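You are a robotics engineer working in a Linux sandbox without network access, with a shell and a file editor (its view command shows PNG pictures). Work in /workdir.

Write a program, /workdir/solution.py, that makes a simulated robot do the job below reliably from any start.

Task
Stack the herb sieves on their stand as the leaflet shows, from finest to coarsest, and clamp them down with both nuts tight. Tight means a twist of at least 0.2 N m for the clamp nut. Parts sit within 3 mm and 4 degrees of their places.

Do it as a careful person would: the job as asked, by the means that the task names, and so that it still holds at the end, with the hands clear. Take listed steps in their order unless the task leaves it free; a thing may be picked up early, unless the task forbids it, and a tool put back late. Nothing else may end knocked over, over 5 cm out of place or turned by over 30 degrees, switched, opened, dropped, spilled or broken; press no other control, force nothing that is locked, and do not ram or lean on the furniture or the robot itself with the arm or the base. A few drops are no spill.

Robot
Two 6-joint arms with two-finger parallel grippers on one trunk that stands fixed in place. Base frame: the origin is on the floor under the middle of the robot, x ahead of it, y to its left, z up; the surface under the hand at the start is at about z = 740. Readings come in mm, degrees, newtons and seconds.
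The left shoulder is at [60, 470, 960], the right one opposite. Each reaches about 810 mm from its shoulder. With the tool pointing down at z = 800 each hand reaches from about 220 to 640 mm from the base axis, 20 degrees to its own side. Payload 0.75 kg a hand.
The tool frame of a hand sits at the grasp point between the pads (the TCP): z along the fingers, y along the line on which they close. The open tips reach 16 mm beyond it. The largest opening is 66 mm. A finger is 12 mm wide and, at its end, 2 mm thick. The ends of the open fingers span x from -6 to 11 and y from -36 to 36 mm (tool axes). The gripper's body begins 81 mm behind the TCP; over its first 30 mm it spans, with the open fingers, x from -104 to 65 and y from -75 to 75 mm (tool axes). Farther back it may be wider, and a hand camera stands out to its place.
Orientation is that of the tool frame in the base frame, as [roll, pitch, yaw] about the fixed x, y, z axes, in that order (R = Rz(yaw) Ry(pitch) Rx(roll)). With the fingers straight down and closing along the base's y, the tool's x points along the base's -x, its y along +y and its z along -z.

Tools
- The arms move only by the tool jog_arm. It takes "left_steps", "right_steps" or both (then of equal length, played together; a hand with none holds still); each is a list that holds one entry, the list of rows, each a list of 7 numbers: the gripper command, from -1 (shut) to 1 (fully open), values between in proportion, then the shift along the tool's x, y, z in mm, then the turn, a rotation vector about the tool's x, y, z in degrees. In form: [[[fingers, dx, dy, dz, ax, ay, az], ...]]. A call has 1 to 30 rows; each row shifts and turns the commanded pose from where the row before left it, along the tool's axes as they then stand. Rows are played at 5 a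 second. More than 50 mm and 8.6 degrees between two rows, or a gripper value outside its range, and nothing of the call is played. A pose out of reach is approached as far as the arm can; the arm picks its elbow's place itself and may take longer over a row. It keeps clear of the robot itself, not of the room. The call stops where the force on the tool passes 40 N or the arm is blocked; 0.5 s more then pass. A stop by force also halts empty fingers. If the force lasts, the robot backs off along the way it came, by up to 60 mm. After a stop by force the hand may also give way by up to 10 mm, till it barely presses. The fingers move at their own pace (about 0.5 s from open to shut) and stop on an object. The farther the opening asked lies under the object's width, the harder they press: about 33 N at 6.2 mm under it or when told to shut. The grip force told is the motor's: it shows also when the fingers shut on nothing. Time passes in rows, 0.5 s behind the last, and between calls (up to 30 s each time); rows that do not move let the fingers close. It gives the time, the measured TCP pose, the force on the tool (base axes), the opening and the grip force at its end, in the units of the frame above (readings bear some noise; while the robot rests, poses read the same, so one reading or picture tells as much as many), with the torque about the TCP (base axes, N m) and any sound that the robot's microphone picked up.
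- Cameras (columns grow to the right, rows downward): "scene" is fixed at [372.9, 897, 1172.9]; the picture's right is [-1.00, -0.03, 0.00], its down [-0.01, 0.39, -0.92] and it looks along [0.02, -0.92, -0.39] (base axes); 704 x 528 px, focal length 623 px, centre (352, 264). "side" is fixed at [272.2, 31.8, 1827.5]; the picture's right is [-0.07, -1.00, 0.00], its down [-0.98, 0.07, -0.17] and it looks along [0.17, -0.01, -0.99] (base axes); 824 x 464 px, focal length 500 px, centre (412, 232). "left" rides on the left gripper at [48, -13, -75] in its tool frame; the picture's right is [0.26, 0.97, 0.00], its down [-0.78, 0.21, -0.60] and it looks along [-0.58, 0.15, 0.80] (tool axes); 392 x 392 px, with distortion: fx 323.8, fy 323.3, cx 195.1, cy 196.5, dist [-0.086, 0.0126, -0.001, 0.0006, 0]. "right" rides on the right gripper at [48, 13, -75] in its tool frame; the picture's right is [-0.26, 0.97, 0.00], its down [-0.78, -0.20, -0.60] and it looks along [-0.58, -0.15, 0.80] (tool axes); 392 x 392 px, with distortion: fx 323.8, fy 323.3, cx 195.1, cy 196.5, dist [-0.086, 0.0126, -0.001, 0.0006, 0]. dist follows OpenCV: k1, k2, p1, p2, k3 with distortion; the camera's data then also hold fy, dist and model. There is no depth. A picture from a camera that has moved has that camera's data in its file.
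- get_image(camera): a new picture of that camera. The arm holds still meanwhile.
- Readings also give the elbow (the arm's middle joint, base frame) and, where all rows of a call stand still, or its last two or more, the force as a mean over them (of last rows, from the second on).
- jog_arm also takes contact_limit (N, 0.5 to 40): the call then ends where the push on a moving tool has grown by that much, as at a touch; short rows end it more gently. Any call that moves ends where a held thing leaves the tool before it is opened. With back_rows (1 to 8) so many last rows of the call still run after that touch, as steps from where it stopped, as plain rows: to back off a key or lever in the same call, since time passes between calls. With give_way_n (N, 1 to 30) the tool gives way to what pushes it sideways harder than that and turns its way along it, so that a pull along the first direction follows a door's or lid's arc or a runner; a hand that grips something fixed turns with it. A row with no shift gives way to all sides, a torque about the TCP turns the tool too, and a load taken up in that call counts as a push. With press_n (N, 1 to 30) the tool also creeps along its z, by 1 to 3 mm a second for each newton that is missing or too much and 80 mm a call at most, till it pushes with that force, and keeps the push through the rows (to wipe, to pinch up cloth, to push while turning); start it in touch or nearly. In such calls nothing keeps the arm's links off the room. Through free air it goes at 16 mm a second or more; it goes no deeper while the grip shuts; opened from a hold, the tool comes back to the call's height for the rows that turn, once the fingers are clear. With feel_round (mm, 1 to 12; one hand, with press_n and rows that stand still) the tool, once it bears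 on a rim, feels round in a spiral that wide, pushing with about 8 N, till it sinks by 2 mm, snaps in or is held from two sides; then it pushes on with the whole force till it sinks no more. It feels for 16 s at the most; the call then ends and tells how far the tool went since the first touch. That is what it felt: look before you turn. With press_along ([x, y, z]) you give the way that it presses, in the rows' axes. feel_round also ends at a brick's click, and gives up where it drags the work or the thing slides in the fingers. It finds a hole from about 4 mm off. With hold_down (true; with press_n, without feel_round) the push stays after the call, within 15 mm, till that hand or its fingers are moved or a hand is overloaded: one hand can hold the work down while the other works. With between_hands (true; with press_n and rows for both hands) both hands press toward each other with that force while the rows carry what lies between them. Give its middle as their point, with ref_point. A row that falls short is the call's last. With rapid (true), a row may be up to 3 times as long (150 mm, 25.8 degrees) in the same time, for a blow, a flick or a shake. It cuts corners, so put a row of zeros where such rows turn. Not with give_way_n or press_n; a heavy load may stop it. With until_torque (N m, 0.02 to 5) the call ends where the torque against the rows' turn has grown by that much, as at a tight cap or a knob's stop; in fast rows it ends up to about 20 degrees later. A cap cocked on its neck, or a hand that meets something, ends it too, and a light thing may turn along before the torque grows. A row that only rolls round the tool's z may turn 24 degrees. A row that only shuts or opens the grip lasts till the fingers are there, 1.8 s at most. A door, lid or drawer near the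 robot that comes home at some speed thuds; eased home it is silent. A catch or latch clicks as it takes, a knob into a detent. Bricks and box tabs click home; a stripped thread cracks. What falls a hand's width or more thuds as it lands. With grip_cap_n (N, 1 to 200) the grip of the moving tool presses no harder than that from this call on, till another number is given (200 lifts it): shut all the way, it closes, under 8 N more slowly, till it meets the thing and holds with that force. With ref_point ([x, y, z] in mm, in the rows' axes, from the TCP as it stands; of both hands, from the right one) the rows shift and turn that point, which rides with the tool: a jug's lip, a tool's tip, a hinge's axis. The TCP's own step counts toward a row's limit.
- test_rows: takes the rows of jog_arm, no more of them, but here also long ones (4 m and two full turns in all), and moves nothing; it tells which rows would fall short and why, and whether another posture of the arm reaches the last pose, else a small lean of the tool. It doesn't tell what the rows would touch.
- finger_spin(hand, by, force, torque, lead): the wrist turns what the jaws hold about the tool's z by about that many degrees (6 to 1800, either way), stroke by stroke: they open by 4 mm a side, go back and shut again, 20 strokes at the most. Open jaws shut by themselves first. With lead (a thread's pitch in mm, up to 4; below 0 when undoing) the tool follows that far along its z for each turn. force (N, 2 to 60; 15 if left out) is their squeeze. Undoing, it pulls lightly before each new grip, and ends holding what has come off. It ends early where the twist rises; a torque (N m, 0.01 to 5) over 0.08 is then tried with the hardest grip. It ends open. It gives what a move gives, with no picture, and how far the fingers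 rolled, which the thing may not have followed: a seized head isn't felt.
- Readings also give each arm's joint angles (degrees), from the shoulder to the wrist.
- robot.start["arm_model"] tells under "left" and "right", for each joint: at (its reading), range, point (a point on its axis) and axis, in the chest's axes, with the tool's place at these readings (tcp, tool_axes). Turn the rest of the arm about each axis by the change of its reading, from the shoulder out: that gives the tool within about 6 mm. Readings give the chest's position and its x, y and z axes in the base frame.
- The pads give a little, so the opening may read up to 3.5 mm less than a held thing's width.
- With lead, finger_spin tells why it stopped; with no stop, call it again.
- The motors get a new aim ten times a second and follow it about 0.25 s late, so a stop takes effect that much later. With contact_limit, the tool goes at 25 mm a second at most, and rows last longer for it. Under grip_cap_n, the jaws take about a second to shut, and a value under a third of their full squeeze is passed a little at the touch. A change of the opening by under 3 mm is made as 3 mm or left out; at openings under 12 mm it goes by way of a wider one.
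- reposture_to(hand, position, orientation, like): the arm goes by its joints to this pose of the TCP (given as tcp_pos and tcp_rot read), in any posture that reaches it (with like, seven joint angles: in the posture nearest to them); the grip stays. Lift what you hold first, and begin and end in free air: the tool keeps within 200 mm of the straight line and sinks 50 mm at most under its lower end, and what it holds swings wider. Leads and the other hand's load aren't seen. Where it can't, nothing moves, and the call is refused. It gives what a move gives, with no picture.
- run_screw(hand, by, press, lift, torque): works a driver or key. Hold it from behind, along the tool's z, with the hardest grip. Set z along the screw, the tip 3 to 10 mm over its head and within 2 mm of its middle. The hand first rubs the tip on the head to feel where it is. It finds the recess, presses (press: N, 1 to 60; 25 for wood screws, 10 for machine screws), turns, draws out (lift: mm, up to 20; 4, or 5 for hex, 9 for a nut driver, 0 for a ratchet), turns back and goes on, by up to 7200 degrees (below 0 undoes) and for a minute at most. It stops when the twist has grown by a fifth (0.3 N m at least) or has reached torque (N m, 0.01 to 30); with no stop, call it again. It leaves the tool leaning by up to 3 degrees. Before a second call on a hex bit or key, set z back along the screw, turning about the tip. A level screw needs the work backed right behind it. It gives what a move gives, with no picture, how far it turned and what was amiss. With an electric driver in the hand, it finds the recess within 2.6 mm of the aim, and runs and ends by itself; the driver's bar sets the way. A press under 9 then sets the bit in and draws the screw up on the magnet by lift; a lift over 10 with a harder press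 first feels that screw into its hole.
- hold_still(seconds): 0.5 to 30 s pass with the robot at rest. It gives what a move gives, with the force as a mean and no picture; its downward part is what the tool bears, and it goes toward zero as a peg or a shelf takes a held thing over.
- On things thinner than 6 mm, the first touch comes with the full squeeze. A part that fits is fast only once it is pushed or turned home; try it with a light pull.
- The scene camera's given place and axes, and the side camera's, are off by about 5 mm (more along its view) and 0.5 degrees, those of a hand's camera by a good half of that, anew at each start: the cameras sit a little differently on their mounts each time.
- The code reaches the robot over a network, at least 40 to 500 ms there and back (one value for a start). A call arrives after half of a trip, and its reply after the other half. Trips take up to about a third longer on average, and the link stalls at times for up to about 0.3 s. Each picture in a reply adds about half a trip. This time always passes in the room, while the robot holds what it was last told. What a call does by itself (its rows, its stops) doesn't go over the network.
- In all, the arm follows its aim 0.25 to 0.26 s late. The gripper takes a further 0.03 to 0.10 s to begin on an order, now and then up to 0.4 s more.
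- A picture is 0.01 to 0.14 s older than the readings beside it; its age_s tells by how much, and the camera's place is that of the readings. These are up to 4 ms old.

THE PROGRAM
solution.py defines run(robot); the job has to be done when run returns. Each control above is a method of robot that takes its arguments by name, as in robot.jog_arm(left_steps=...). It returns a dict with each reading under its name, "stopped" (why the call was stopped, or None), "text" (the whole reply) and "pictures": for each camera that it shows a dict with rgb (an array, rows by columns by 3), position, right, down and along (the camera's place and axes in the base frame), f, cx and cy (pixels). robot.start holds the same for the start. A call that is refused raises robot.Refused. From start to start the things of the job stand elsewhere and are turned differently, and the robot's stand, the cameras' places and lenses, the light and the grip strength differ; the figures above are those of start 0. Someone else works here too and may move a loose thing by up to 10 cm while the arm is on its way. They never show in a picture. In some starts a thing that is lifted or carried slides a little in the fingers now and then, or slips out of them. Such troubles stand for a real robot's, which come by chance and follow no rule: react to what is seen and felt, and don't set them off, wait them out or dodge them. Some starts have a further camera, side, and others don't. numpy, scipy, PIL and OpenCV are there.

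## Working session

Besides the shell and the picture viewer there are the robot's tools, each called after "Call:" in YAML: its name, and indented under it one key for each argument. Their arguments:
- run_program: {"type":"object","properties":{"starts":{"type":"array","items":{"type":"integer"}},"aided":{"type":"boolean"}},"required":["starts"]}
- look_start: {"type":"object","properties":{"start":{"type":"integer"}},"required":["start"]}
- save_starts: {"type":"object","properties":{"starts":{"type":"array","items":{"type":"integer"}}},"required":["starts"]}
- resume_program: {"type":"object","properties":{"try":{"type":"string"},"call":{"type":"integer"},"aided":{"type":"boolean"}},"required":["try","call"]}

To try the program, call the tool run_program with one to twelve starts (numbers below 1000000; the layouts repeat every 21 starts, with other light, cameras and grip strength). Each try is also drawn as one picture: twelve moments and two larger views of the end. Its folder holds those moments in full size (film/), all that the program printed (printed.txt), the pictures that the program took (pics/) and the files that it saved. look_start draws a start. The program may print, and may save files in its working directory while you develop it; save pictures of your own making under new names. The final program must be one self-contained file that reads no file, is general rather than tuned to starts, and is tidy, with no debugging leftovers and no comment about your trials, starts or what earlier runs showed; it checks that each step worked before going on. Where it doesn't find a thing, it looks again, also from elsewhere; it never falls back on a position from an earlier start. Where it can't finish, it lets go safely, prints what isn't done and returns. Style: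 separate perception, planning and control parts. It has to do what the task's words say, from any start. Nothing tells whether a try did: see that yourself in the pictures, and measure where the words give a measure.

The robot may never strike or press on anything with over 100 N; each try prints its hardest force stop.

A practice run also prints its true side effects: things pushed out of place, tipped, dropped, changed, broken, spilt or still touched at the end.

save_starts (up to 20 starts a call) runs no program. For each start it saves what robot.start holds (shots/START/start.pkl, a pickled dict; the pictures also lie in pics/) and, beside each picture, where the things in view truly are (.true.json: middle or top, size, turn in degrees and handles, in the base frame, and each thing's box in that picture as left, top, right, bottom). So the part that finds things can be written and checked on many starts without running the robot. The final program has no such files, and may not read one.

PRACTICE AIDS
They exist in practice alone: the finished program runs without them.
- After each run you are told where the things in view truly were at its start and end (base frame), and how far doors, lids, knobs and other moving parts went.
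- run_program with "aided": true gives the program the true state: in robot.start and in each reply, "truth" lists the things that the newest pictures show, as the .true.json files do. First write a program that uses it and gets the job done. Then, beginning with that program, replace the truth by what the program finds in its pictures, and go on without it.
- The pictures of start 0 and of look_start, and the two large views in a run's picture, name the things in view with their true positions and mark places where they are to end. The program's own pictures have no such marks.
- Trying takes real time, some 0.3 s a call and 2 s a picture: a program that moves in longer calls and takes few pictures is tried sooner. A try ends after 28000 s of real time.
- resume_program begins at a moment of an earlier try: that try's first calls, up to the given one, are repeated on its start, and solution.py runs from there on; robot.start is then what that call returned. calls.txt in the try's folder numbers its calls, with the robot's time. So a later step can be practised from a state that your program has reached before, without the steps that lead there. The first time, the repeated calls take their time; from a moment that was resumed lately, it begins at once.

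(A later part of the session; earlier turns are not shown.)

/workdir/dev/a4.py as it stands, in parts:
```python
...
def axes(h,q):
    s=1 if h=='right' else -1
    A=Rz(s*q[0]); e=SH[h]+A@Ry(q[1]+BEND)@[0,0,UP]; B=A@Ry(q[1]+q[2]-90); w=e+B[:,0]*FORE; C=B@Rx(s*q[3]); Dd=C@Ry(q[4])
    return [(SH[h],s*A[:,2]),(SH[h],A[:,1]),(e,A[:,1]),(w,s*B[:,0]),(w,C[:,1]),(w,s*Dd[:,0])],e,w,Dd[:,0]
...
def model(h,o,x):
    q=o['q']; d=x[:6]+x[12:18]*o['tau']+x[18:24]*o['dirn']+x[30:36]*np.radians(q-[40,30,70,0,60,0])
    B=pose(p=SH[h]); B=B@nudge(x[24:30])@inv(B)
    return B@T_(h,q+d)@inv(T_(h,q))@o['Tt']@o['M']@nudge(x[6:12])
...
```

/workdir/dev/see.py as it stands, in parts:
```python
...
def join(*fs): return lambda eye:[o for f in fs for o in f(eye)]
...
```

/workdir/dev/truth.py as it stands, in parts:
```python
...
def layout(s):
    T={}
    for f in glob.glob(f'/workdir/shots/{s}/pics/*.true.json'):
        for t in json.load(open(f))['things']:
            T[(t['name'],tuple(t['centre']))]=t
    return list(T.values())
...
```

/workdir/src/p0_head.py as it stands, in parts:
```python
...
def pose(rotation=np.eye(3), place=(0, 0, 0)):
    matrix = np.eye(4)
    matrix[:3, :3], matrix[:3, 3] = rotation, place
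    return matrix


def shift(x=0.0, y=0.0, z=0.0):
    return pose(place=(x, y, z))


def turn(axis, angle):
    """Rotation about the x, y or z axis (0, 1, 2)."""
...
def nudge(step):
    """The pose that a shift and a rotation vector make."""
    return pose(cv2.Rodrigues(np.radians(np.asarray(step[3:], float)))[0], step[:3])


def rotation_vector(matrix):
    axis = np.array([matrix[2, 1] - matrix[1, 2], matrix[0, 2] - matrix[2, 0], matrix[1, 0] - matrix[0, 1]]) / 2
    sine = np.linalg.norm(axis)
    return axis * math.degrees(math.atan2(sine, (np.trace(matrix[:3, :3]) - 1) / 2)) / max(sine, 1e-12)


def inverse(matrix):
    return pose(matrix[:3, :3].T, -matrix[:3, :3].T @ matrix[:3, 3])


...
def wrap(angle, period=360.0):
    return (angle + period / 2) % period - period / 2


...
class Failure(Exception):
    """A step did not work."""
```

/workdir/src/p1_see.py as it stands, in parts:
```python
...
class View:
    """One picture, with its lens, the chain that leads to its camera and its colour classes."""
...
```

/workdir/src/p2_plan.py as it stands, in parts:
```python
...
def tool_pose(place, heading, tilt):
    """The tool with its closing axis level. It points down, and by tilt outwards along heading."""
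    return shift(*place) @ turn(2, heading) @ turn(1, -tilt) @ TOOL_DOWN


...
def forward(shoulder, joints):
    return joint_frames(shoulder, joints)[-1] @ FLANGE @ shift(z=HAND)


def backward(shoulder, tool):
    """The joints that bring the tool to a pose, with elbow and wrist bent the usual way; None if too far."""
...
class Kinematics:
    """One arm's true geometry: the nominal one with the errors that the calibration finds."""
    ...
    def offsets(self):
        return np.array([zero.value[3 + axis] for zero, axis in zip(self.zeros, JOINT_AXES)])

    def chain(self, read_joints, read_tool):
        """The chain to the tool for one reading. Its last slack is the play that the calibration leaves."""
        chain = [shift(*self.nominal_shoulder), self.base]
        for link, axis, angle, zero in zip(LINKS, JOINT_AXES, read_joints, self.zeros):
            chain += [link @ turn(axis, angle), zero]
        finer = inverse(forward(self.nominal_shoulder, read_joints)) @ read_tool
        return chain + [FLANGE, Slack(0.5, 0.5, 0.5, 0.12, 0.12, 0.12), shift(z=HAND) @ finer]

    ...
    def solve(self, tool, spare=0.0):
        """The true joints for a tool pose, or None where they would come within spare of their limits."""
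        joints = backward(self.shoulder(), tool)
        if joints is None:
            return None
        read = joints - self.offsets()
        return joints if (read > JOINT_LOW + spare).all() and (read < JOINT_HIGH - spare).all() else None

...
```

```bash
cd /workdir; cat dev/lib.py dev/t1.py dev/truth.py dev/mock.py dev/mont.py dev/data.py; echo ------; cat dev/base.py
```

```text
import glob,pickle,sys,os,json
for _f in sorted(glob.glob('/workdir/src/p*.py')): exec(compile(open(_f).read(),_f,'exec'))
np.set_printoptions(precision=2,suppress=True,linewidth=200)
from mont import montage
def draw(view,sightings,scale=2,edges=False):
    im=cv2.resize(view.rgb[...,::-1],None,fx=scale,fy=scale,interpolation=cv2.INTER_CUBIC)
    dot=lambda u,c:cv2.circle(im,tuple(int(v) for v in np.clip((u+.5)*scale-.5,-1e4,1e4)*16),12,c,-1,cv2.LINE_AA,4)
    for s in sightings:
        if s.view is not view: continue
        for P,uv,n,cls in s.outline():
            for u in uv: dot(u,(255,255,0))
        if edges and len(s.points):
            for u in s.edges: dot(u,(255,0,255))
    return im
def rpy(a): return turn(2,a[2])@turn(1,a[1])@turn(0,a[0])
from lib import *
import truth,time
def cam(p):
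    u,_,v=np.linalg.svd(np.array([p['right'],p['down'],p['along']],float).T); return pose(u@v,p['position'])
run=sys.argv[1]
log=pickle.load(open(f'/workdir/runs/{run}/log.pkl','rb')); st=log[0][2]; K={}; P=[]
tool=lambda rd,h:shift(*rd[h+'_tcp_pos'])@rpy(rd[h+'_tcp_rot'])
for h,s in(('left',1),('right',-1)): K[h]=Kinematics(s,np.array([0,0,960.]),inverse(tool(st,h))@cam(st['pictures'][h]))
for n,k,o in log:
    if 'left_tcp_pos' in o: rd=o
    if n=='get_image' and not rd['stopped']: P.append((k['camera'],o['pictures'][k['camera']],rd))
P=[p for h in K for p in [p for p in P if p[0]==h][::2][:10]]
wood={h:wood_colour([p['rgb'] for k,p,_ in P if k==h]) for h in K}
def mk():
  V=[]
  for h,p,rd in P:
    m=K[h]; q=np.delete(rd[h+'_joint angles'],2)*[-m.side,1,1,-m.side,1,-m.side]
    V.append(View(p,wood[h],m.chain(q,cam(p)@inverse(m.mount[1])),m.mount,66))
  return V
t=time.time(); V=mk(); A=K['left'].slacks()+K['right'].slacks()
for kinds,c in((SIEVES,False),(list(SHAPES),True)):
    T,S=calibrate(V,A,kinds,c); print('t',time.time()-t,len(S))
    for h in K: print(h,K[h].offsets(),K[h].base.value[:3],K[h].mount[0].value)
    for k,p in T:
        c=[np.array(x['centre'][:2])-p[:2,3] for x in st['truth'] if k in x['name']]; print('  ',k,min(c,key=np.linalg.norm),round(yaw_of(p)),sum(s.shape is SHAPES[k] for s in S),end=';')
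    print()
montage([draw(v,S,1) for v in V],5,'/workdir/v/a.png',.8)
import json,glob,pickle,numpy as np
def layout(s):
    T={}
    for f in glob.glob(f'/workdir/shots/{s}/pics/*.true.json'):
        for t in json.load(open(f))['things']:
            T[(t['name'],tuple(t['centre']))]=t
    return list(T.values())
def start(s): return pickle.load(open(f'/workdir/shots/{s}/start.pkl','rb'))
import sys,runpy,copy,io,contextlib,os; sys.path.insert(0,'/workdir/dev')
from base import *
import truth
class Refused(Exception): pass
class Mock:
    Refused=Refused
    def __init__(s,n):
        s.start=truth.start(n); s.start['truth']=truth.layout(n); s.o=dict(s.start)
        s.P={h:(np.array(s.o[h+'_tcp_pos']),rpy(s.o[h+'_tcp_rot'])) for h in('left','right')}
    def jog_arm(s,**k):
        for h in('left','right'):
            if h+'_steps' in k:
                p,R=s.P[h]; rows=k[h+'_steps'][0]; assert len(rows)<=30
                for r in rows:
                    assert np.linalg.norm(r[1:4])<=50 and (np.linalg.norm(r[4:])<=8.6 or (r[4]==r[5]==0 and abs(r[6])<=24)) and abs(r[0])<=1,r
                    p=p+R@r[1:4]; R=R@rv(r[4:]); q=ik(h,p,R,s.o[h+'_joint angles'][5]<0)
                    if q is None: print('OUT OF REACH',h,p,file=sys.stderr)
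                    else: s.o[h+'_joint angles']=[q[0],q[1],0,*q[2:]]
                s.P[h]=(p,R); s.o[h+'_tcp_pos']=list(p); s.o[h+'_tcp_rot']=list(Rot.from_matrix(R).as_euler('xyz',degrees=True))
        return dict(s.o)
    def __getattr__(s,n): return lambda **k: dict(s.o)
if __name__=='__main__':
    os.chdir('/tmp')
    with contextlib.redirect_stdout(io.StringIO()):
        runpy.run_path('/workdir/solution.py')['run'](Mock(int(sys.argv[1])))
    print('dry run ok')
import sys, cv2, numpy as np
def montage(ims, cols, out, scale=1.0):
    ims=[cv2.imread(i) if isinstance(i,str) else i for i in ims]
    ims=[cv2.resize(i,None,fx=scale,fy=scale,interpolation=cv2.INTER_AREA if scale<1 else cv2.INTER_CUBIC) for i in ims]
    h=max(i.shape[0] for i in ims); w=max(i.shape[1] for i in ims)
    rows=(len(ims)+cols-1)//cols
    M=np.zeros((rows*h,cols*w,3),np.uint8)
    for k,i in enumerate(ims):
        r,c=divmod(k,cols); M[r*h:r*h+i.shape[0],c*w:c*w+i.shape[1]]=i
    cv2.imwrite(out,M)
if __name__=='__main__':
    montage(sys.argv[4:],int(sys.argv[2]),sys.argv[1],float(sys.argv[3]))
from cam import *
def shots(run):
    """(hand, cam dict, readings, truth) of each hand picture of a run"""
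    log=pickle.load(open(f'/workdir/runs/{run}/log.pkl','rb')); out=[]; rd=log[0][2]
    for n,k,o in log:
        if 'left_tcp_pos' in o: rd=o
        if n=='get_image' and k['camera'] in('left','right'): out.append((k['camera'],o['pictures'][k['camera']],rd,o.get('truth')))
    return out
------
import math, pickle, time
import numpy as np, cv2
from scipy.spatial.transform import Rotation as Rot
np.set_printoptions(precision=1, suppress=True, linewidth=200)
def rpy(a): return Rot.from_euler('xyz', a, degrees=True).as_matrix()
def rv(a): return Rot.from_rotvec(np.radians(a)).as_matrix()
def vec(R): return np.degrees(Rot.from_matrix(R).as_rotvec())
DOWN = np.diag([-1., 1., -1.])
def tool(heading=0, tilt=0, roll=0):
    return rv([0,0,heading]) @ rv([0,-tilt,0]) @ DOWN @ rv([0,0,roll])
class Log:
    def __init__(s, robot): s.r=robot; s.log=[('start',{},robot.start)]; s.start=robot.start; s.Refused=robot.Refused
    def __getattr__(s,n):
        f=getattr(s.r,n)
        def g(**k):
            t=time.time(); o=f(**k); s.log.append((n,k,o)); return o
        return g
    def save(s,name='log.pkl'): pickle.dump(s.log,open(name,'wb'))
class Arm:
    def __init__(s, robot, h):
        s.r=robot; s.h=h; s.rd=robot.start; s.p,s.R=s.meas(); s.g=1.0
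    def meas(s): return np.array(s.rd[s.h+'_tcp_pos']), rpy(s.rd[s.h+'_tcp_rot'])
    def rows(s,p,R,g,step=25,ang=6):
        d=np.array(p,float)-s.p; w=vec(s.R.T@R)
        n=max(1,int(math.ceil(max(np.linalg.norm(d)/step,np.linalg.norm(w)/ang))))
        out=[];Rc=s.R
        for i in range(n):
            out.append([g]+list(Rc.T@d/n)+list(w/n)); Rc=Rc@rv(w/n)
        return [[float(x) for x in r] for r in out]
    def go(s,p,R=None,g=None,step=25,ang=6,still=0,quiet=False,**k):
        R=s.R if R is None else R; s.g=s.g if g is None else g
        rows=s.rows(p,R,s.g,step,ang)+[[s.g,0,0,0,0,0,0]]*still
        for i in range(0,len(rows),30):
            s.rd=s.r.jog_arm(**{s.h+'_steps':[rows[i:i+30]]},**k)
            if s.rd['stopped']: break
        s.p=np.array(p,float); s.R=R
        if not quiet: s.show()
        return s.rd
    def show(s,tag=''):
        m,M=s.meas()
        print(tag,s.h,'t',s.rd['time'],'cmd',s.p,'err',m-s.p,'rot',vec(M@s.R.T),'F',s.rd[s.h+'_contact_force'],'T',s.rd[s.h+'_wrist_torque'],'open',s.rd[s.h+'_opening'],'q',s.rd[s.h+'_joint angles'],s.rd['stopped'] or '',list(s.rd.get('pictures',{})))
# kinematics
SH={'left':np.array([60.,470,960]),'right':np.array([60.,-470,960])}
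UP,FORE,HAND,BEND=305.9,300.0,199.7,11.3
def Rx(a): c,s=math.cos(math.radians(a)),math.sin(math.radians(a)); return np.array([[1,0,0],[0,c,-s],[0,s,c]])
def Ry(a): c,s=math.cos(math.radians(a)),math.sin(math.radians(a)); return np.array([[c,0,s],[0,1,0],[-s,0,c]])
def Rz(a): c,s=math.cos(math.radians(a)),math.sin(math.radians(a)); return np.array([[c,-s,0],[s,c,0],[0,0,1]])
TOOLC=np.array([[0,0,1.],[0,1,0],[-1,0,0]])
def q6(q): return np.array([q[0],q[1],q[3],q[4],q[5],q[6]],float)
def fk(h,q):
    s=1 if h=='right' else -1
    A=Rz(s*q[0]); e=SH[h]+A@Ry(q[1]+BEND)@[0,0,UP]
    B=A@Ry(q[1]+q[2]-90); w=e+B[:,0]*FORE
    R=B@Rx(s*q[3])@Ry(q[4])@Rx(s*q[5])@TOOLC
    return w+R[:,2]*HAND,R
def ik(h,p,R,flip=False):
    s=1 if h=='right' else -1
    w=np.array(p)-R[:,2]*HAND-SH[h]; r=math.hypot(w[0],w[1]); d=math.hypot(r,w[2])
    if d>UP+FORE-.5: return None
    a=math.degrees(math.acos((UP*UP+d*d-FORE*FORE)/(2*UP*d))); b=math.degrees(math.acos((UP*UP+FORE*FORE-d*d)/(2*UP*FORE)))
    phi=math.degrees(math.atan2(w[1],w[0])); q2=90-math.degrees(math.atan2(w[2],r))-a-BEND; q3=180-b+BEND
    M=(Rz(phi)@Ry(q2+q3-90)).T@R@TOOLC.T
    q5=math.degrees(math.acos(np.clip(M[0,0],-1,1))); k=-1 if flip else 1
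    r4=math.degrees(math.atan2(k*M[1,0],-k*M[2,0])); r6=math.degrees(math.atan2(k*M[0,1],k*M[0,2]))
    return np.array([s*phi,q2,q3,s*r4,k*q5,s*r6])
CAMP={'left':np.array([48.,-13,-75]),'right':np.array([48.,13,-75])}
def look(h,target,dist,heading,tilt,roll=0):
    R=tool(heading,tilt,roll); al=np.array([-.58,.15 if h=='left' else -.15,.8]); al/=np.linalg.norm(al)
    return np.array(target)-R@(CAMP[h]+al*dist),R
def jmove(s,p,R,g=None,step=40,ang=7,flip=False):
    """joint-space path"""
    s.g=s.g if g is None else g
    qm=q6(s.rd[s.h+'_joint angles'])
    q0=ik(s.h,s.p,s.R,qm[4]<0); q1=ik(s.h,p,R,flip)
    assert q1 is not None, 'unreachable'
    P=[fk(s.h,q0+(q1-q0)*t) for t in np.linspace(0,1,21)]
    m=max(max(np.linalg.norm(b[0]-a[0])/step,np.linalg.norm(vec(a[1].T@b[1]))/ang) for a,b in zip(P,P[1:]))
    n=max(1,int(math.ceil(20*m))); rows=[]
    for t in np.linspace(0,1,n+1)[1:]:
        a,A=fk(s.h,q0+(q1-q0)*t)
        rows.append([float(x) for x in [s.g,*(s.R.T@(a-s.p)),*vec(s.R.T@A)]]); s.p,s.R=a,A
    for i in range(0,n,30):
        s.rd=s.r.jog_arm(**{s.h+'_steps':[rows[i:i+30]]})
        if s.rd['stopped']: break
    s.show('J')
Arm.jmove=jmove
def settle(s,p,R=None,n=3,tol=1.0,**k):
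    R=s.R if R is None else R
    s.go(p,R,quiet=True,**k)
    for i in range(n):
        m,M=s.meas()
        if np.linalg.norm(m-p)<tol: break
        s.go(s.p+(p-m),(R@M.T)@s.R,quiet=True)
    s.show('S'); print('     left over',s.meas()[0]-p)
Arm.settle=settle
def things(o,name): return [t for t in o['truth'] if t['name']==name]
def tell(o,name): print('   truth',[(t['centre'],t['yaw'],t['tilt'],t['foot_top_z']) for t in things(o,name)])
def hand_spheres(h,opening=66):
    S=[]; y0=opening/2; cy=-13 if h=='left' else 13
    for z in (13,5,-5,-17,-30,-44,-58):
        r=max(2.5,(2+(16-z)*.3)/2); w=6+(16-z)*.29
        for s in(-1,1):
            for e in(-1,1): S.append([2+e*(w-r),s*(y0+r),z,r])
    S+=[[x,y,-85,17] for x in(-10,10) for y in range(-60,61,20)]+[[x,y,-98,12] for x in(-25,25) for y in(-30,0,30)]
    S+=[[53,cy,-80,16],[32,cy*.6,-88,9],[-50,0,-128,18],[-8,0,-120,34],[-5,0,-160,42],[0,0,-200,42]]+[[x,y,z,22] for x,z in((-100,-118),(-78,-126)) for y in(-8,8)]
    return np.array(S,float)
def arm_spheres(h,q,opening=66):
    s=1 if h=='right' else -1
    p,R=fk(h,q); S=hand_spheres(h,opening); P=p+S[:,:3]@R.T
    e=SH[h]+Rz(s*q[0])@Ry(q[1]+BEND)@[0,0,UP]; w=p-R[:,2]*HAND
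    A=[[*(w+(e-w)*t),42 if t<.4 else 30] for t in np.linspace(.15,1,7)]+[[*(e+(SH[h]-e)*t),32] for t in np.linspace(.15,.75,5)]
    return np.vstack([np.c_[P,S[:,3]],A])
def gap(S,cyl,other=None):
    """cyl rows: x,y,r,top"""
    d=np.hypot(S[:,None,0]-cyl[:,0],S[:,None,1]-cyl[:,1])-cyl[:,2]; z=S[:,None,2]-cyl[:,3]
    g=(np.where((d>0)&(z>0),np.hypot(d,z),np.maximum(d,z))-S[:,None,3]).min()
    if other is not None: g=min(g,(np.linalg.norm(S[:,None,:3]-other[:,:3],axis=2)-S[:,None,3]-other[:,3]).min())
    return g
LIM=np.array([[-175,175],[-104,70],[14,172],[-170,170],[-100,120],[-170,170]])
def truth_cyl(T):
    C=[[400,0,5000,740]]
    for t in T:
        x,y,_=t['centre']
        if t['name']=='sieve stand': C+=[[x,y+66,4,954],[x,y-66,4,954],[x,y,100,762]]; C+=[[x+270+200,y+dy,200,1010] for dy in range(-400,101,100)]+[[x+180+200,y+dy,200,860] for dy in range(-400,101,100)]
        elif t['name']!='leaflet': C.append([x,y,max(t['size'][:2])/2,t['foot_top_z'][1]])
    return np.array(C,float)
```

View /workdir/v/a.png

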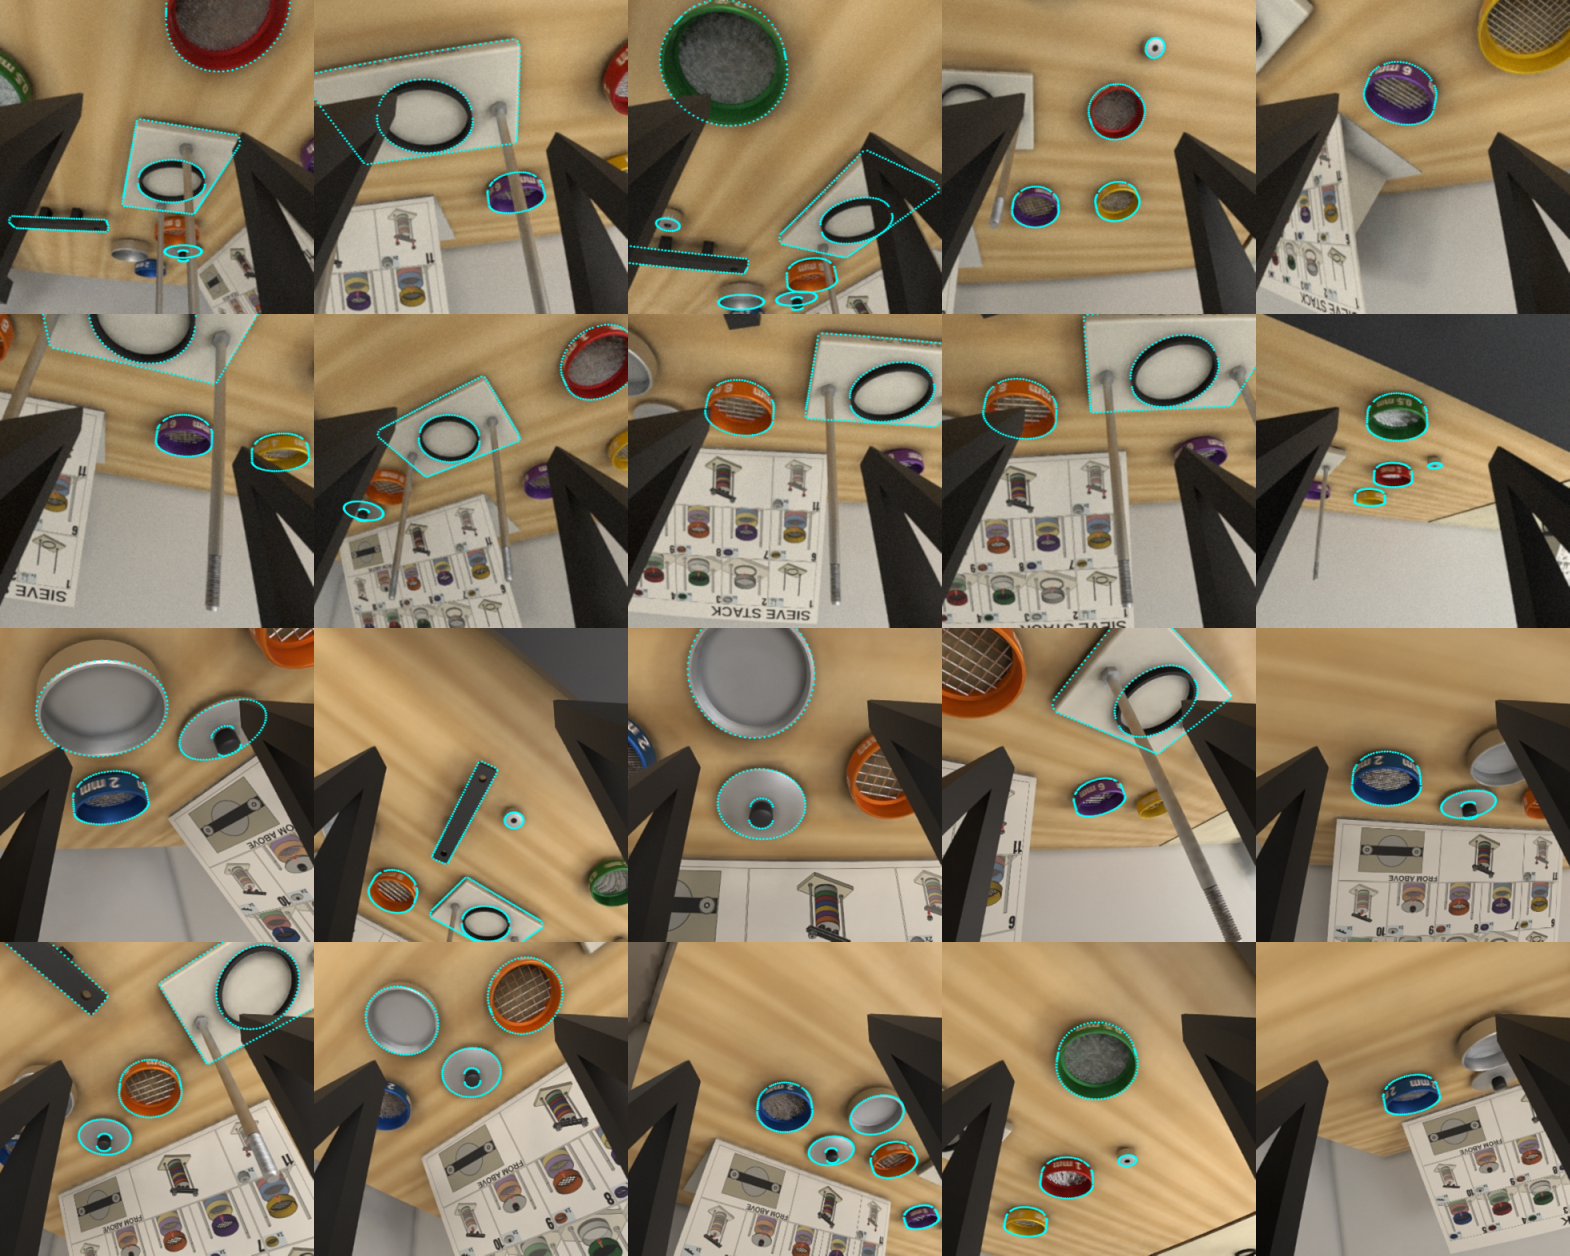

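View /workdir/start0/pics/000_scene.png

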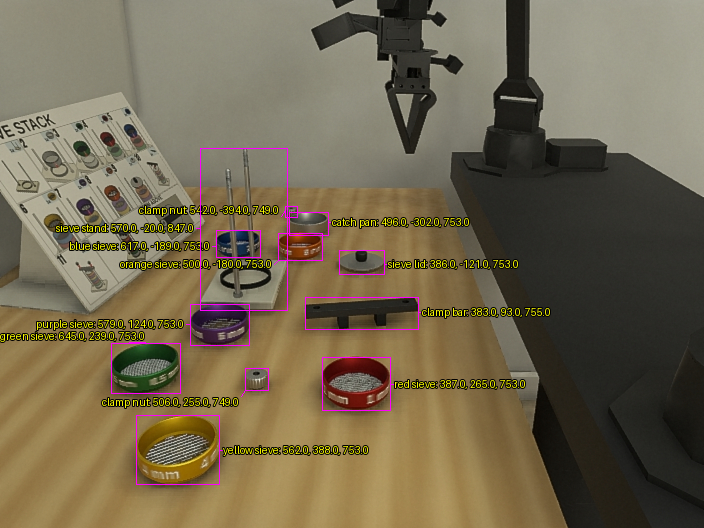

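```bash
cd /workdir; cat > src/p3_control.py <<'EOF'
# ---------------------------------------------------------------------------------------------
# Control: moving the soft arms
# ---------------------------------------------------------------------------------------------

FAST, STEADY, SLOW = 34.0, 14.0, 6.0  # mm in a row
ROW_TURN, ROWS_IN_CALL = 7.0, 30
SHUT = 0.0


def read_pose(reply, name):
    roll, pitch, yaw = reply[f"{name}_tcp_rot"]
    return shift(*reply[f"{name}_tcp_pos"]) @ turn(2, yaw) @ turn(1, pitch) @ turn(0, roll)


def camera_pose(picture):
    u, _, v = np.linalg.svd(np.array([picture["right"], picture["down"], picture["along"]], float).T)
    return pose(u @ v, picture["position"])


def difference(start, goal):
    """The shift and the rotation vector from one pose to another, in base axes."""
    return np.r_[goal[:3, 3] - start[:3, 3], rotation_vector(goal @ inverse(start))]


class Friction:
    """How far the command must lead each joint: a bias, and a width in the direction of motion. A Kalman filter."""

    def __init__(self):
        self.state = np.array([(0, 0.2), (-0.4, 0.75), (-0.1, 0.35), (0, 0.15), (0, 0.15), (0, 0.25)])
        self.covariance = np.array([np.diag([0.5, 0.25 * width]) ** 2 for width in self.state[:, 1]])

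    def lead(self, directions):
        return self.state[:, 0] + directions * self.state[:, 1]

    def forget(self, drift):
        self.covariance[:, 0, 0] += drift ** 2
        self.covariance[:, 1, 1] += (0.1 * drift) ** 2

    def learn(self, lead, directions):
        for joint in np.flatnonzero(np.abs(directions) == 1):
            seen, covariance = np.array([1, directions[joint]]), self.covariance[joint]
            gain = covariance @ seen / (seen @ covariance @ seen + 0.06 ** 2)
            self.state[joint] += gain * (lead[joint] - seen @ self.state[joint])
            self.covariance[joint] = covariance - np.outer(gain, seen @ covariance)
        self.state[:, 1] = np.clip(self.state[:, 1], 0.03, 1.5)


class Arm:
    """One arm's readings and the pose last commanded. Postures and poses given to it are true ones, not read ones."""

    def __init__(self, name, start):
        mount = inverse(read_pose(start, name)) @ camera_pose(start["pictures"][name])
        self.name, self.friction = name, Friction()
        self.model = Kinematics(1 if name == "left" else -1, np.array(start["chest position"], float), mount)
        self.note(start)
        self.command, self.asked_opening, self.directions = self.read_tool, WIDE_OPEN, np.zeros(6)
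        self.wood = None

    def note(self, reply):
        self.read_tool, self.opening = read_pose(reply, self.name), reply[f"{self.name}_opening"]
        self.read_joints = backward(self.model.nominal_shoulder, self.read_tool)
        if self.read_joints is None:
            side = self.model.side
            self.read_joints = np.delete(reply[f"{self.name}_joint angles"], 2) * [-side, 1, 1, -side, 1, -side]

    def joints(self):
        return self.read_joints + self.model.offsets()

    def tool(self):
        return self.model.tool(self.joints())

    def balls(self):
        return np.vstack(self.model.balls(self.joints(), self.opening))

    def row(self, step=(0,) * 6):
        return [2 * self.asked_opening / WIDE_OPEN - 1, *map(float, step)]

    def rows(self, postures):
        """The rows that take the arm through these postures, each joint's command leading it by its friction."""
        rows, before = [], self.joints()
        for joints in postures:
            self.directions, before = np.clip((joints - before) / 0.02, -1, 1), joints
            asked = forward(self.model.nominal_shoulder, joints - self.model.offsets() + self.friction.lead(self.directions))
            step = inverse(self.command) @ asked
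            parts = 1 + int(max(np.linalg.norm(step[:3, 3]) / 49, np.linalg.norm(rotation_vector(step)) / 8.5))
            for left in range(parts, 0, -1):
                step = inverse(self.command) @ asked
                step = np.r_[step[:3, 3], rotation_vector(step)] / left
                rows.append(self.row(step))
                self.command = self.command @ nudge(step)
        return rows

    def learn(self, travel):
        """After a move in free air, compares the command with the reading."""
        asked = backward(self.model.nominal_shoulder, self.command)
        self.friction.forget(0.04 + min(0.5, 0.01 * travel))
        if asked is None or np.abs(asked - self.read_joints - self.friction.lead(self.directions)).max() > 3.0:
            self.restart(self.directions)
        else:
            self.friction.learn(asked - self.read_joints, self.directions)

    def restart(self, directions=0.0):
        """Takes the command from the reading, where the robot has not kept the one that it was given."""
        self.command = forward(self.model.nominal_shoulder, self.read_joints + self.friction.lead(directions))
        self.friction.forget(0.5)

    def line(self, goal):
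        """The postures along a straight line from the present pose."""
        start = self.tool()
        step = difference(start, goal)
        postures = []
        for t in np.linspace(0, 1, int(np.linalg.norm(step[:3]) / 10) + 2)[1:]:
            tool = nudge(np.r_[0, 0, 0, step[3:] * t]) @ start
            tool[:3, 3] = start[:3, 3] + step[:3] * t
            postures.append(self.model.solve(tool))
            if postures[-1] is None:
                raise Failure(f"the {self.name} arm cannot reach far enough")
        return postures

    def correction(self, error, point, tolerances):
        """The joint step that best removes a small error at a point that rides on the tool.

        No joint stops just where it should, so only those are moved that are worth that risk.
        """
        joints, here = self.joints(), self.tool() @ point
        levers = np.array([difference(here, self.model.tool(joints + step) @ point) for step in np.eye(6) * 0.1]).T
        levers, error = 10 * levers / tolerances[:, None], error / tolerances
        risks = (levers ** 2).sum(0) * (0.05 + 0.12 * self.friction.state[:, 1]) ** 2
        options = []
        for chosen in list(itertools.product((0, 1), repeat=6))[1:]:
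            some = levers * chosen
            step = np.linalg.solve(some.T @ some + 0.02 * np.eye(6), some.T @ error)
            options.append((((some @ step - error) ** 2).sum() + risks @ chosen, step))
        return min(options, key=lambda option: option[0])[1]


def paced(paths, speed):
    """For each arm one posture per row along its path, all in step and with a gentle start and end."""
    fine, lengths = {}, {}
    for arm, postures in paths.items():
        corners = [arm.joints(), *postures]
        pieces = np.linspace(0, 1, max(1, 12 // len(postures)) + 1)[1:]
        fine[arm] = np.array([corners[0]] + [a + (b - a) * t for a, b in zip(corners, corners[1:]) for t in pieces])
        tools = [arm.model.tool(joints) for joints in fine[arm]]
        steps = np.array([difference(a, b) for a, b in zip(tools, tools[1:])])
        rows = np.maximum(np.linalg.norm(steps[:, :3], axis=1) / speed, np.linalg.norm(steps[:, 3:], axis=1) / min(ROW_TURN, speed / 2))
        lengths[arm] = np.r_[0, np.cumsum(rows + 1e-6)]
    count = math.ceil(max(length[-1] for length in lengths.values())) + 2
    pace = np.minimum(np.minimum(np.arange(count) + 0.5, count - np.arange(count) - 0.5), 2)
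    shares = np.cumsum(pace) / pace.sum()
    return {arm: np.array([np.interp(shares * lengths[arm][-1], lengths[arm], joint) for joint in fine[arm].T]).T for arm in paths}


class Rig:
    """Both arms and their cameras."""

    def __init__(self, robot):
        self.robot = robot
        self.arms = [Arm(name, robot.start) for name in ("left", "right")]

    def other(self, arm):
        return self.arms[arm is self.arms[0]]

    def call(self, tool, **arguments):
        reply = getattr(self.robot, tool)(**arguments)
        for arm in self.arms:
            arm.note(reply)
        return reply

    def play(self, rows):
        """Plays each arm's rows. A stop by force is a failure."""
        count = max(map(len, rows.values()))
        rows = {arm: own + [arm.row()] * (count - len(own)) for arm, own in rows.items()}
        for first in range(0, count, ROWS_IN_CALL):
            reply = self.call("jog_arm", **{f"{arm.name}_steps": [own[first:first + ROWS_IN_CALL]] for arm, own in rows.items()})
            if reply["stopped"]:
                for arm in rows:
                    arm.restart()
                raise Failure(f"a move was stopped: {reply['stopped']}")

    def step(self, postures, free=True):
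        """Goes through one posture per row. Free says that the hands end up touching nothing."""
        starts = {arm: arm.joints() for arm in postures}
        self.play({arm: arm.rows(own) + [arm.row()] for arm, own in postures.items()})
        if free:
            for arm, start in starts.items():
                arm.learn(np.abs(arm.joints() - start).max())

    def move(self, paths, speed=FAST, free=True):
        self.step(paced(paths, speed), free)

    def slide(self, arm, goal, speed=STEADY, free=True):
        self.move({arm: arm.line(goal)}, speed, free)

    def settle(self, arm, goal, point, tolerances, tries=8):
        """Works the tool onto a goal, till a point that rides on it is within the tolerances (shift and turn)."""
        for left in range(tries, -1, -1):
            error = difference(arm.tool() @ point, goal @ point)
            if np.linalg.norm(error[:2] / tolerances[:2]) < 1 and (np.abs(error) < tolerances).all():
                return True
            if left:
                self.step({arm: [arm.joints() + arm.correction(error, point, np.array(tolerances, float))]})
        return False

    def set_fingers(self, arms, opening):
        for arm in arms:
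            arm.asked_opening = opening
        self.play({arm: [arm.row()] * 2 for arm in arms})

    def picture(self, arm):
        """A picture from a hand's camera, with the chain that leads to that hand and the fingers' opening."""
        picture = self.robot.get_image(camera=arm.name)["pictures"][arm.name]
        read_tool = camera_pose(picture) @ inverse(arm.model.mount[1])
        return picture, arm.model.chain(arm.read_joints, read_tool), arm.opening

    def view(self, arm, taken=None):
        picture, hand, opening = taken or self.picture(arm)
        return View(picture, arm.wood, hand, arm.model.mount, opening)

EOF
cat > dev/wrap.py <<'EOF'


# ======================= development wrapper =======================
import pickle as _pickle, traceback as _traceback, time as _time
class _Log:
    def __init__(s, robot): s.r=robot; s.start=robot.start; s.log=[('start',{},robot.start)]; s.Refused=robot.Refused; s.truth=None
    def __getattr__(s,n):
        if n.startswith('__'): raise AttributeError(n)
        f=getattr(s.r,n)
        def g(**k):
            o=f(**k); s.log.append((n,k,o))
            if 'truth' in o and n=='get_image': s.truth=o['truth']
            return o
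        return g
_run=run
def run(robot):
    global ROBOT
    np.set_printoptions(precision=1, suppress=True, linewidth=200)
    ROBOT=_Log(robot); t=_time.process_time()
    try: _run(ROBOT)
    except Exception: print(_traceback.format_exc()[-1500:])
    finally:
        _pickle.dump(ROBOT.log,open('log.pkl','wb'))
        print('calls',len(ROBOT.log)-1,'pics',sum(n=='get_image' for n,_,_ in ROBOT.log),'cpu',round(_time.process_time()-t))
EOF
cat > dev/x1.py <<'EOF'
SURVEY = [((300, 250, 1080), 0, -10), ((300, 130, 1060), -30, -10), ((400, 200, 1060), -30, 20), ((480, 170, 1030), 60, 10),
          ((420, 330, 1070), 0, 15), ((520, 420, 1020), -70, 20), ((420, 480, 1070), 15, 15), ((300, 470, 1080), 20, -10)]
def run(robot):
    rig=Rig(robot)
    for (x,y,z),h,t in SURVEY:
        rig.move({a:[a.model.solve(tool_pose((x,y*a.model.side,z),h*a.model.side,t))] for a in rig.arms})
        for a in rig.arms: rig.picture(a)
    rng=np.random.default_rng(1)
    for a in rig.arms:
        s=a.model.side; out=[]
        for k in range(6):
            goal=tool_pose((500+rng.uniform(-20,20),s*(200+rng.uniform(-40,40)),1020+rng.uniform(0,15)),-s*rng.uniform(10,40),[0,40][k%2])
            point=shift(y=38)
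            rig.move({a:[a.model.solve(shift(-40,0,40)@goal)]})
            rig.slide(a,shift(z=10)@goal)
            for dz in (10,3,-3):
                g=shift(z=dz)@goal
                if dz<10: rig.slide(a,g,SLOW)
                e0=difference(a.tool()@point,g@point); n=len(robot.log)
                ok=rig.settle(a,g,point,(.6,.6,1.5,1.0,1.0,3))
                out.append(f'{np.hypot(*e0[:2]):.1f}/{e0[2]:.1f}:{len(robot.log)-n}{"" if ok else "!"}')
        print(a.name,' '.join(out)); print(np.round(a.friction.state.T,2).tolist())
        rig.move({a:[a.model.solve(tool_pose((300,470*s,1080),0,0))]})
EOF
cat > dev/build.sh <<'EOF'
#!/bin/bash
# build.sh [extra files]: parts + extras + dev wrapper
cd /workdir; ( for f in src/p*.py "$@" dev/wrap.py; do cat $f; echo; done ) > solution.py
EOF
chmod +x dev/build.sh
cat > dev/mock.py <<'EOF'
"""Kinematic dry run; pictures are the start's."""
import sys,runpy,os; sys.path.insert(0,'/workdir/dev')
from lib import *
import truth
from scipy.spatial.transform import Rotation as Rot
class Refused(Exception): pass
class Mock:
    Refused=Refused
    def __init__(s,n):
        s.start=truth.start(n); s.start['truth']=truth.layout(n); s.o=dict(s.start)
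        s.P={h:read_pose(s.o,h) for h in('left','right')}
    def jog_arm(s,**k):
        for h,side in(('left',1),('right',-1)):
            if h+'_steps' in k:
                rows=k[h+'_steps'][0]; assert len(rows)<=30
                for r in rows:
                    assert np.linalg.norm(r[1:4])<=50 and (np.linalg.norm(r[4:])<=8.6 or (r[4]==r[5]==0 and abs(r[6])<=24)) and abs(r[0])<=1,r
                    s.P[h]=s.P[h]@nudge(r[1:])
                    if backward(np.array([60,470*side,960.]),s.P[h]) is None: print('OUT OF REACH',h,file=sys.stderr)
                s.o[h+'_tcp_pos']=list(s.P[h][:3,3]); s.o[h+'_tcp_rot']=list(Rot.from_matrix(s.P[h][:3,:3]).as_euler('xyz',degrees=True))
        return dict(s.o)
    def __getattr__(s,n): return lambda **k: dict(s.o)
if __name__=='__main__':
    os.chdir('/tmp'); runpy.run_path('/workdir/solution.py')['run'](Mock(int(sys.argv[1])))
EOF
dev/build.sh dev/x1.py; python3 dev/mock.py 0
```

```text
Traceback (most recent call last):
  File "/workdir/solution.py", line 1214, in run
    try: _run(ROBOT)
         ~~~~^^^^^^^
  File "/workdir/solution.py", line 1185, in run
    rig.slide(a,shift(z=10)@goal)
    ~~~~~~~~~^^^^^^^^^^^^^^^^^^^^
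  File "/workdir/solution.py", line 1143, in slide
    self.move({arm: arm.line(goal)}, speed, free)
                    ~~~~~~~~^^^^^^
  File "/workdir/solution.py", line 1067, in line
    raise Failure(f"the {self.name} arm cannot reach far enough")
<run_path>.Failure: the left arm cannot reach far enough

calls 36 pics 16 cpu 0
```

```bash
cd /workdir; sed -i 's/goal=tool_pose((500+rng.uniform(-20,20),s\*(200+rng.uniform(-40,40))/goal=tool_pose((440+60*(k%2)+rng.uniform(-20,20),s*(220+rng.uniform(-40,40))/' dev/x1.py; dev/build.sh dev/x1.py; python3 dev/mock.py 0
```

```text
left 0.8/0.1:3 0.7/0.9:1 0.2/0.1:0 0.5/0.5:0 0.2/0.4:0 0.1/0.2:0 0.6/-0.0:1 0.2/-0.2:0 0.1/-0.2:0 0.3/0.1:0 0.2/0.5:0 0.2/0.2:0 0.6/-0.0:0 0.2/0.1:0 0.1/0.0:0 0.3/0.1:0 0.3/0.5:0 0.2/0.2:0
[[-0.03, -0.03, -0.02, 0.03, 0.03, -0.03], [0.03, 0.03, 0.03, 0.03, 0.03, 0.03]]
right 0.9/-0.0:2 0.7/0.6:1 0.2/-0.1:0 0.5/0.5:0 0.1/0.4:0 0.1/0.2:0 0.7/0.0:1 0.1/0.1:0 0.1/-0.0:0 0.5/0.1:0 0.1/0.5:0 0.1/0.2:0 0.2/0.0:0 0.2/0.1:0 0.1/0.0:0 0.6/0.1:1 0.1/0.5:0 0.1/0.2:0
[[0.01, -0.03, -0.02, -0.03, 0.03, 0.01], [0.03, 0.03, 0.03, 0.03, 0.03, 0.03]]
calls 84 pics 16 cpu 0
```

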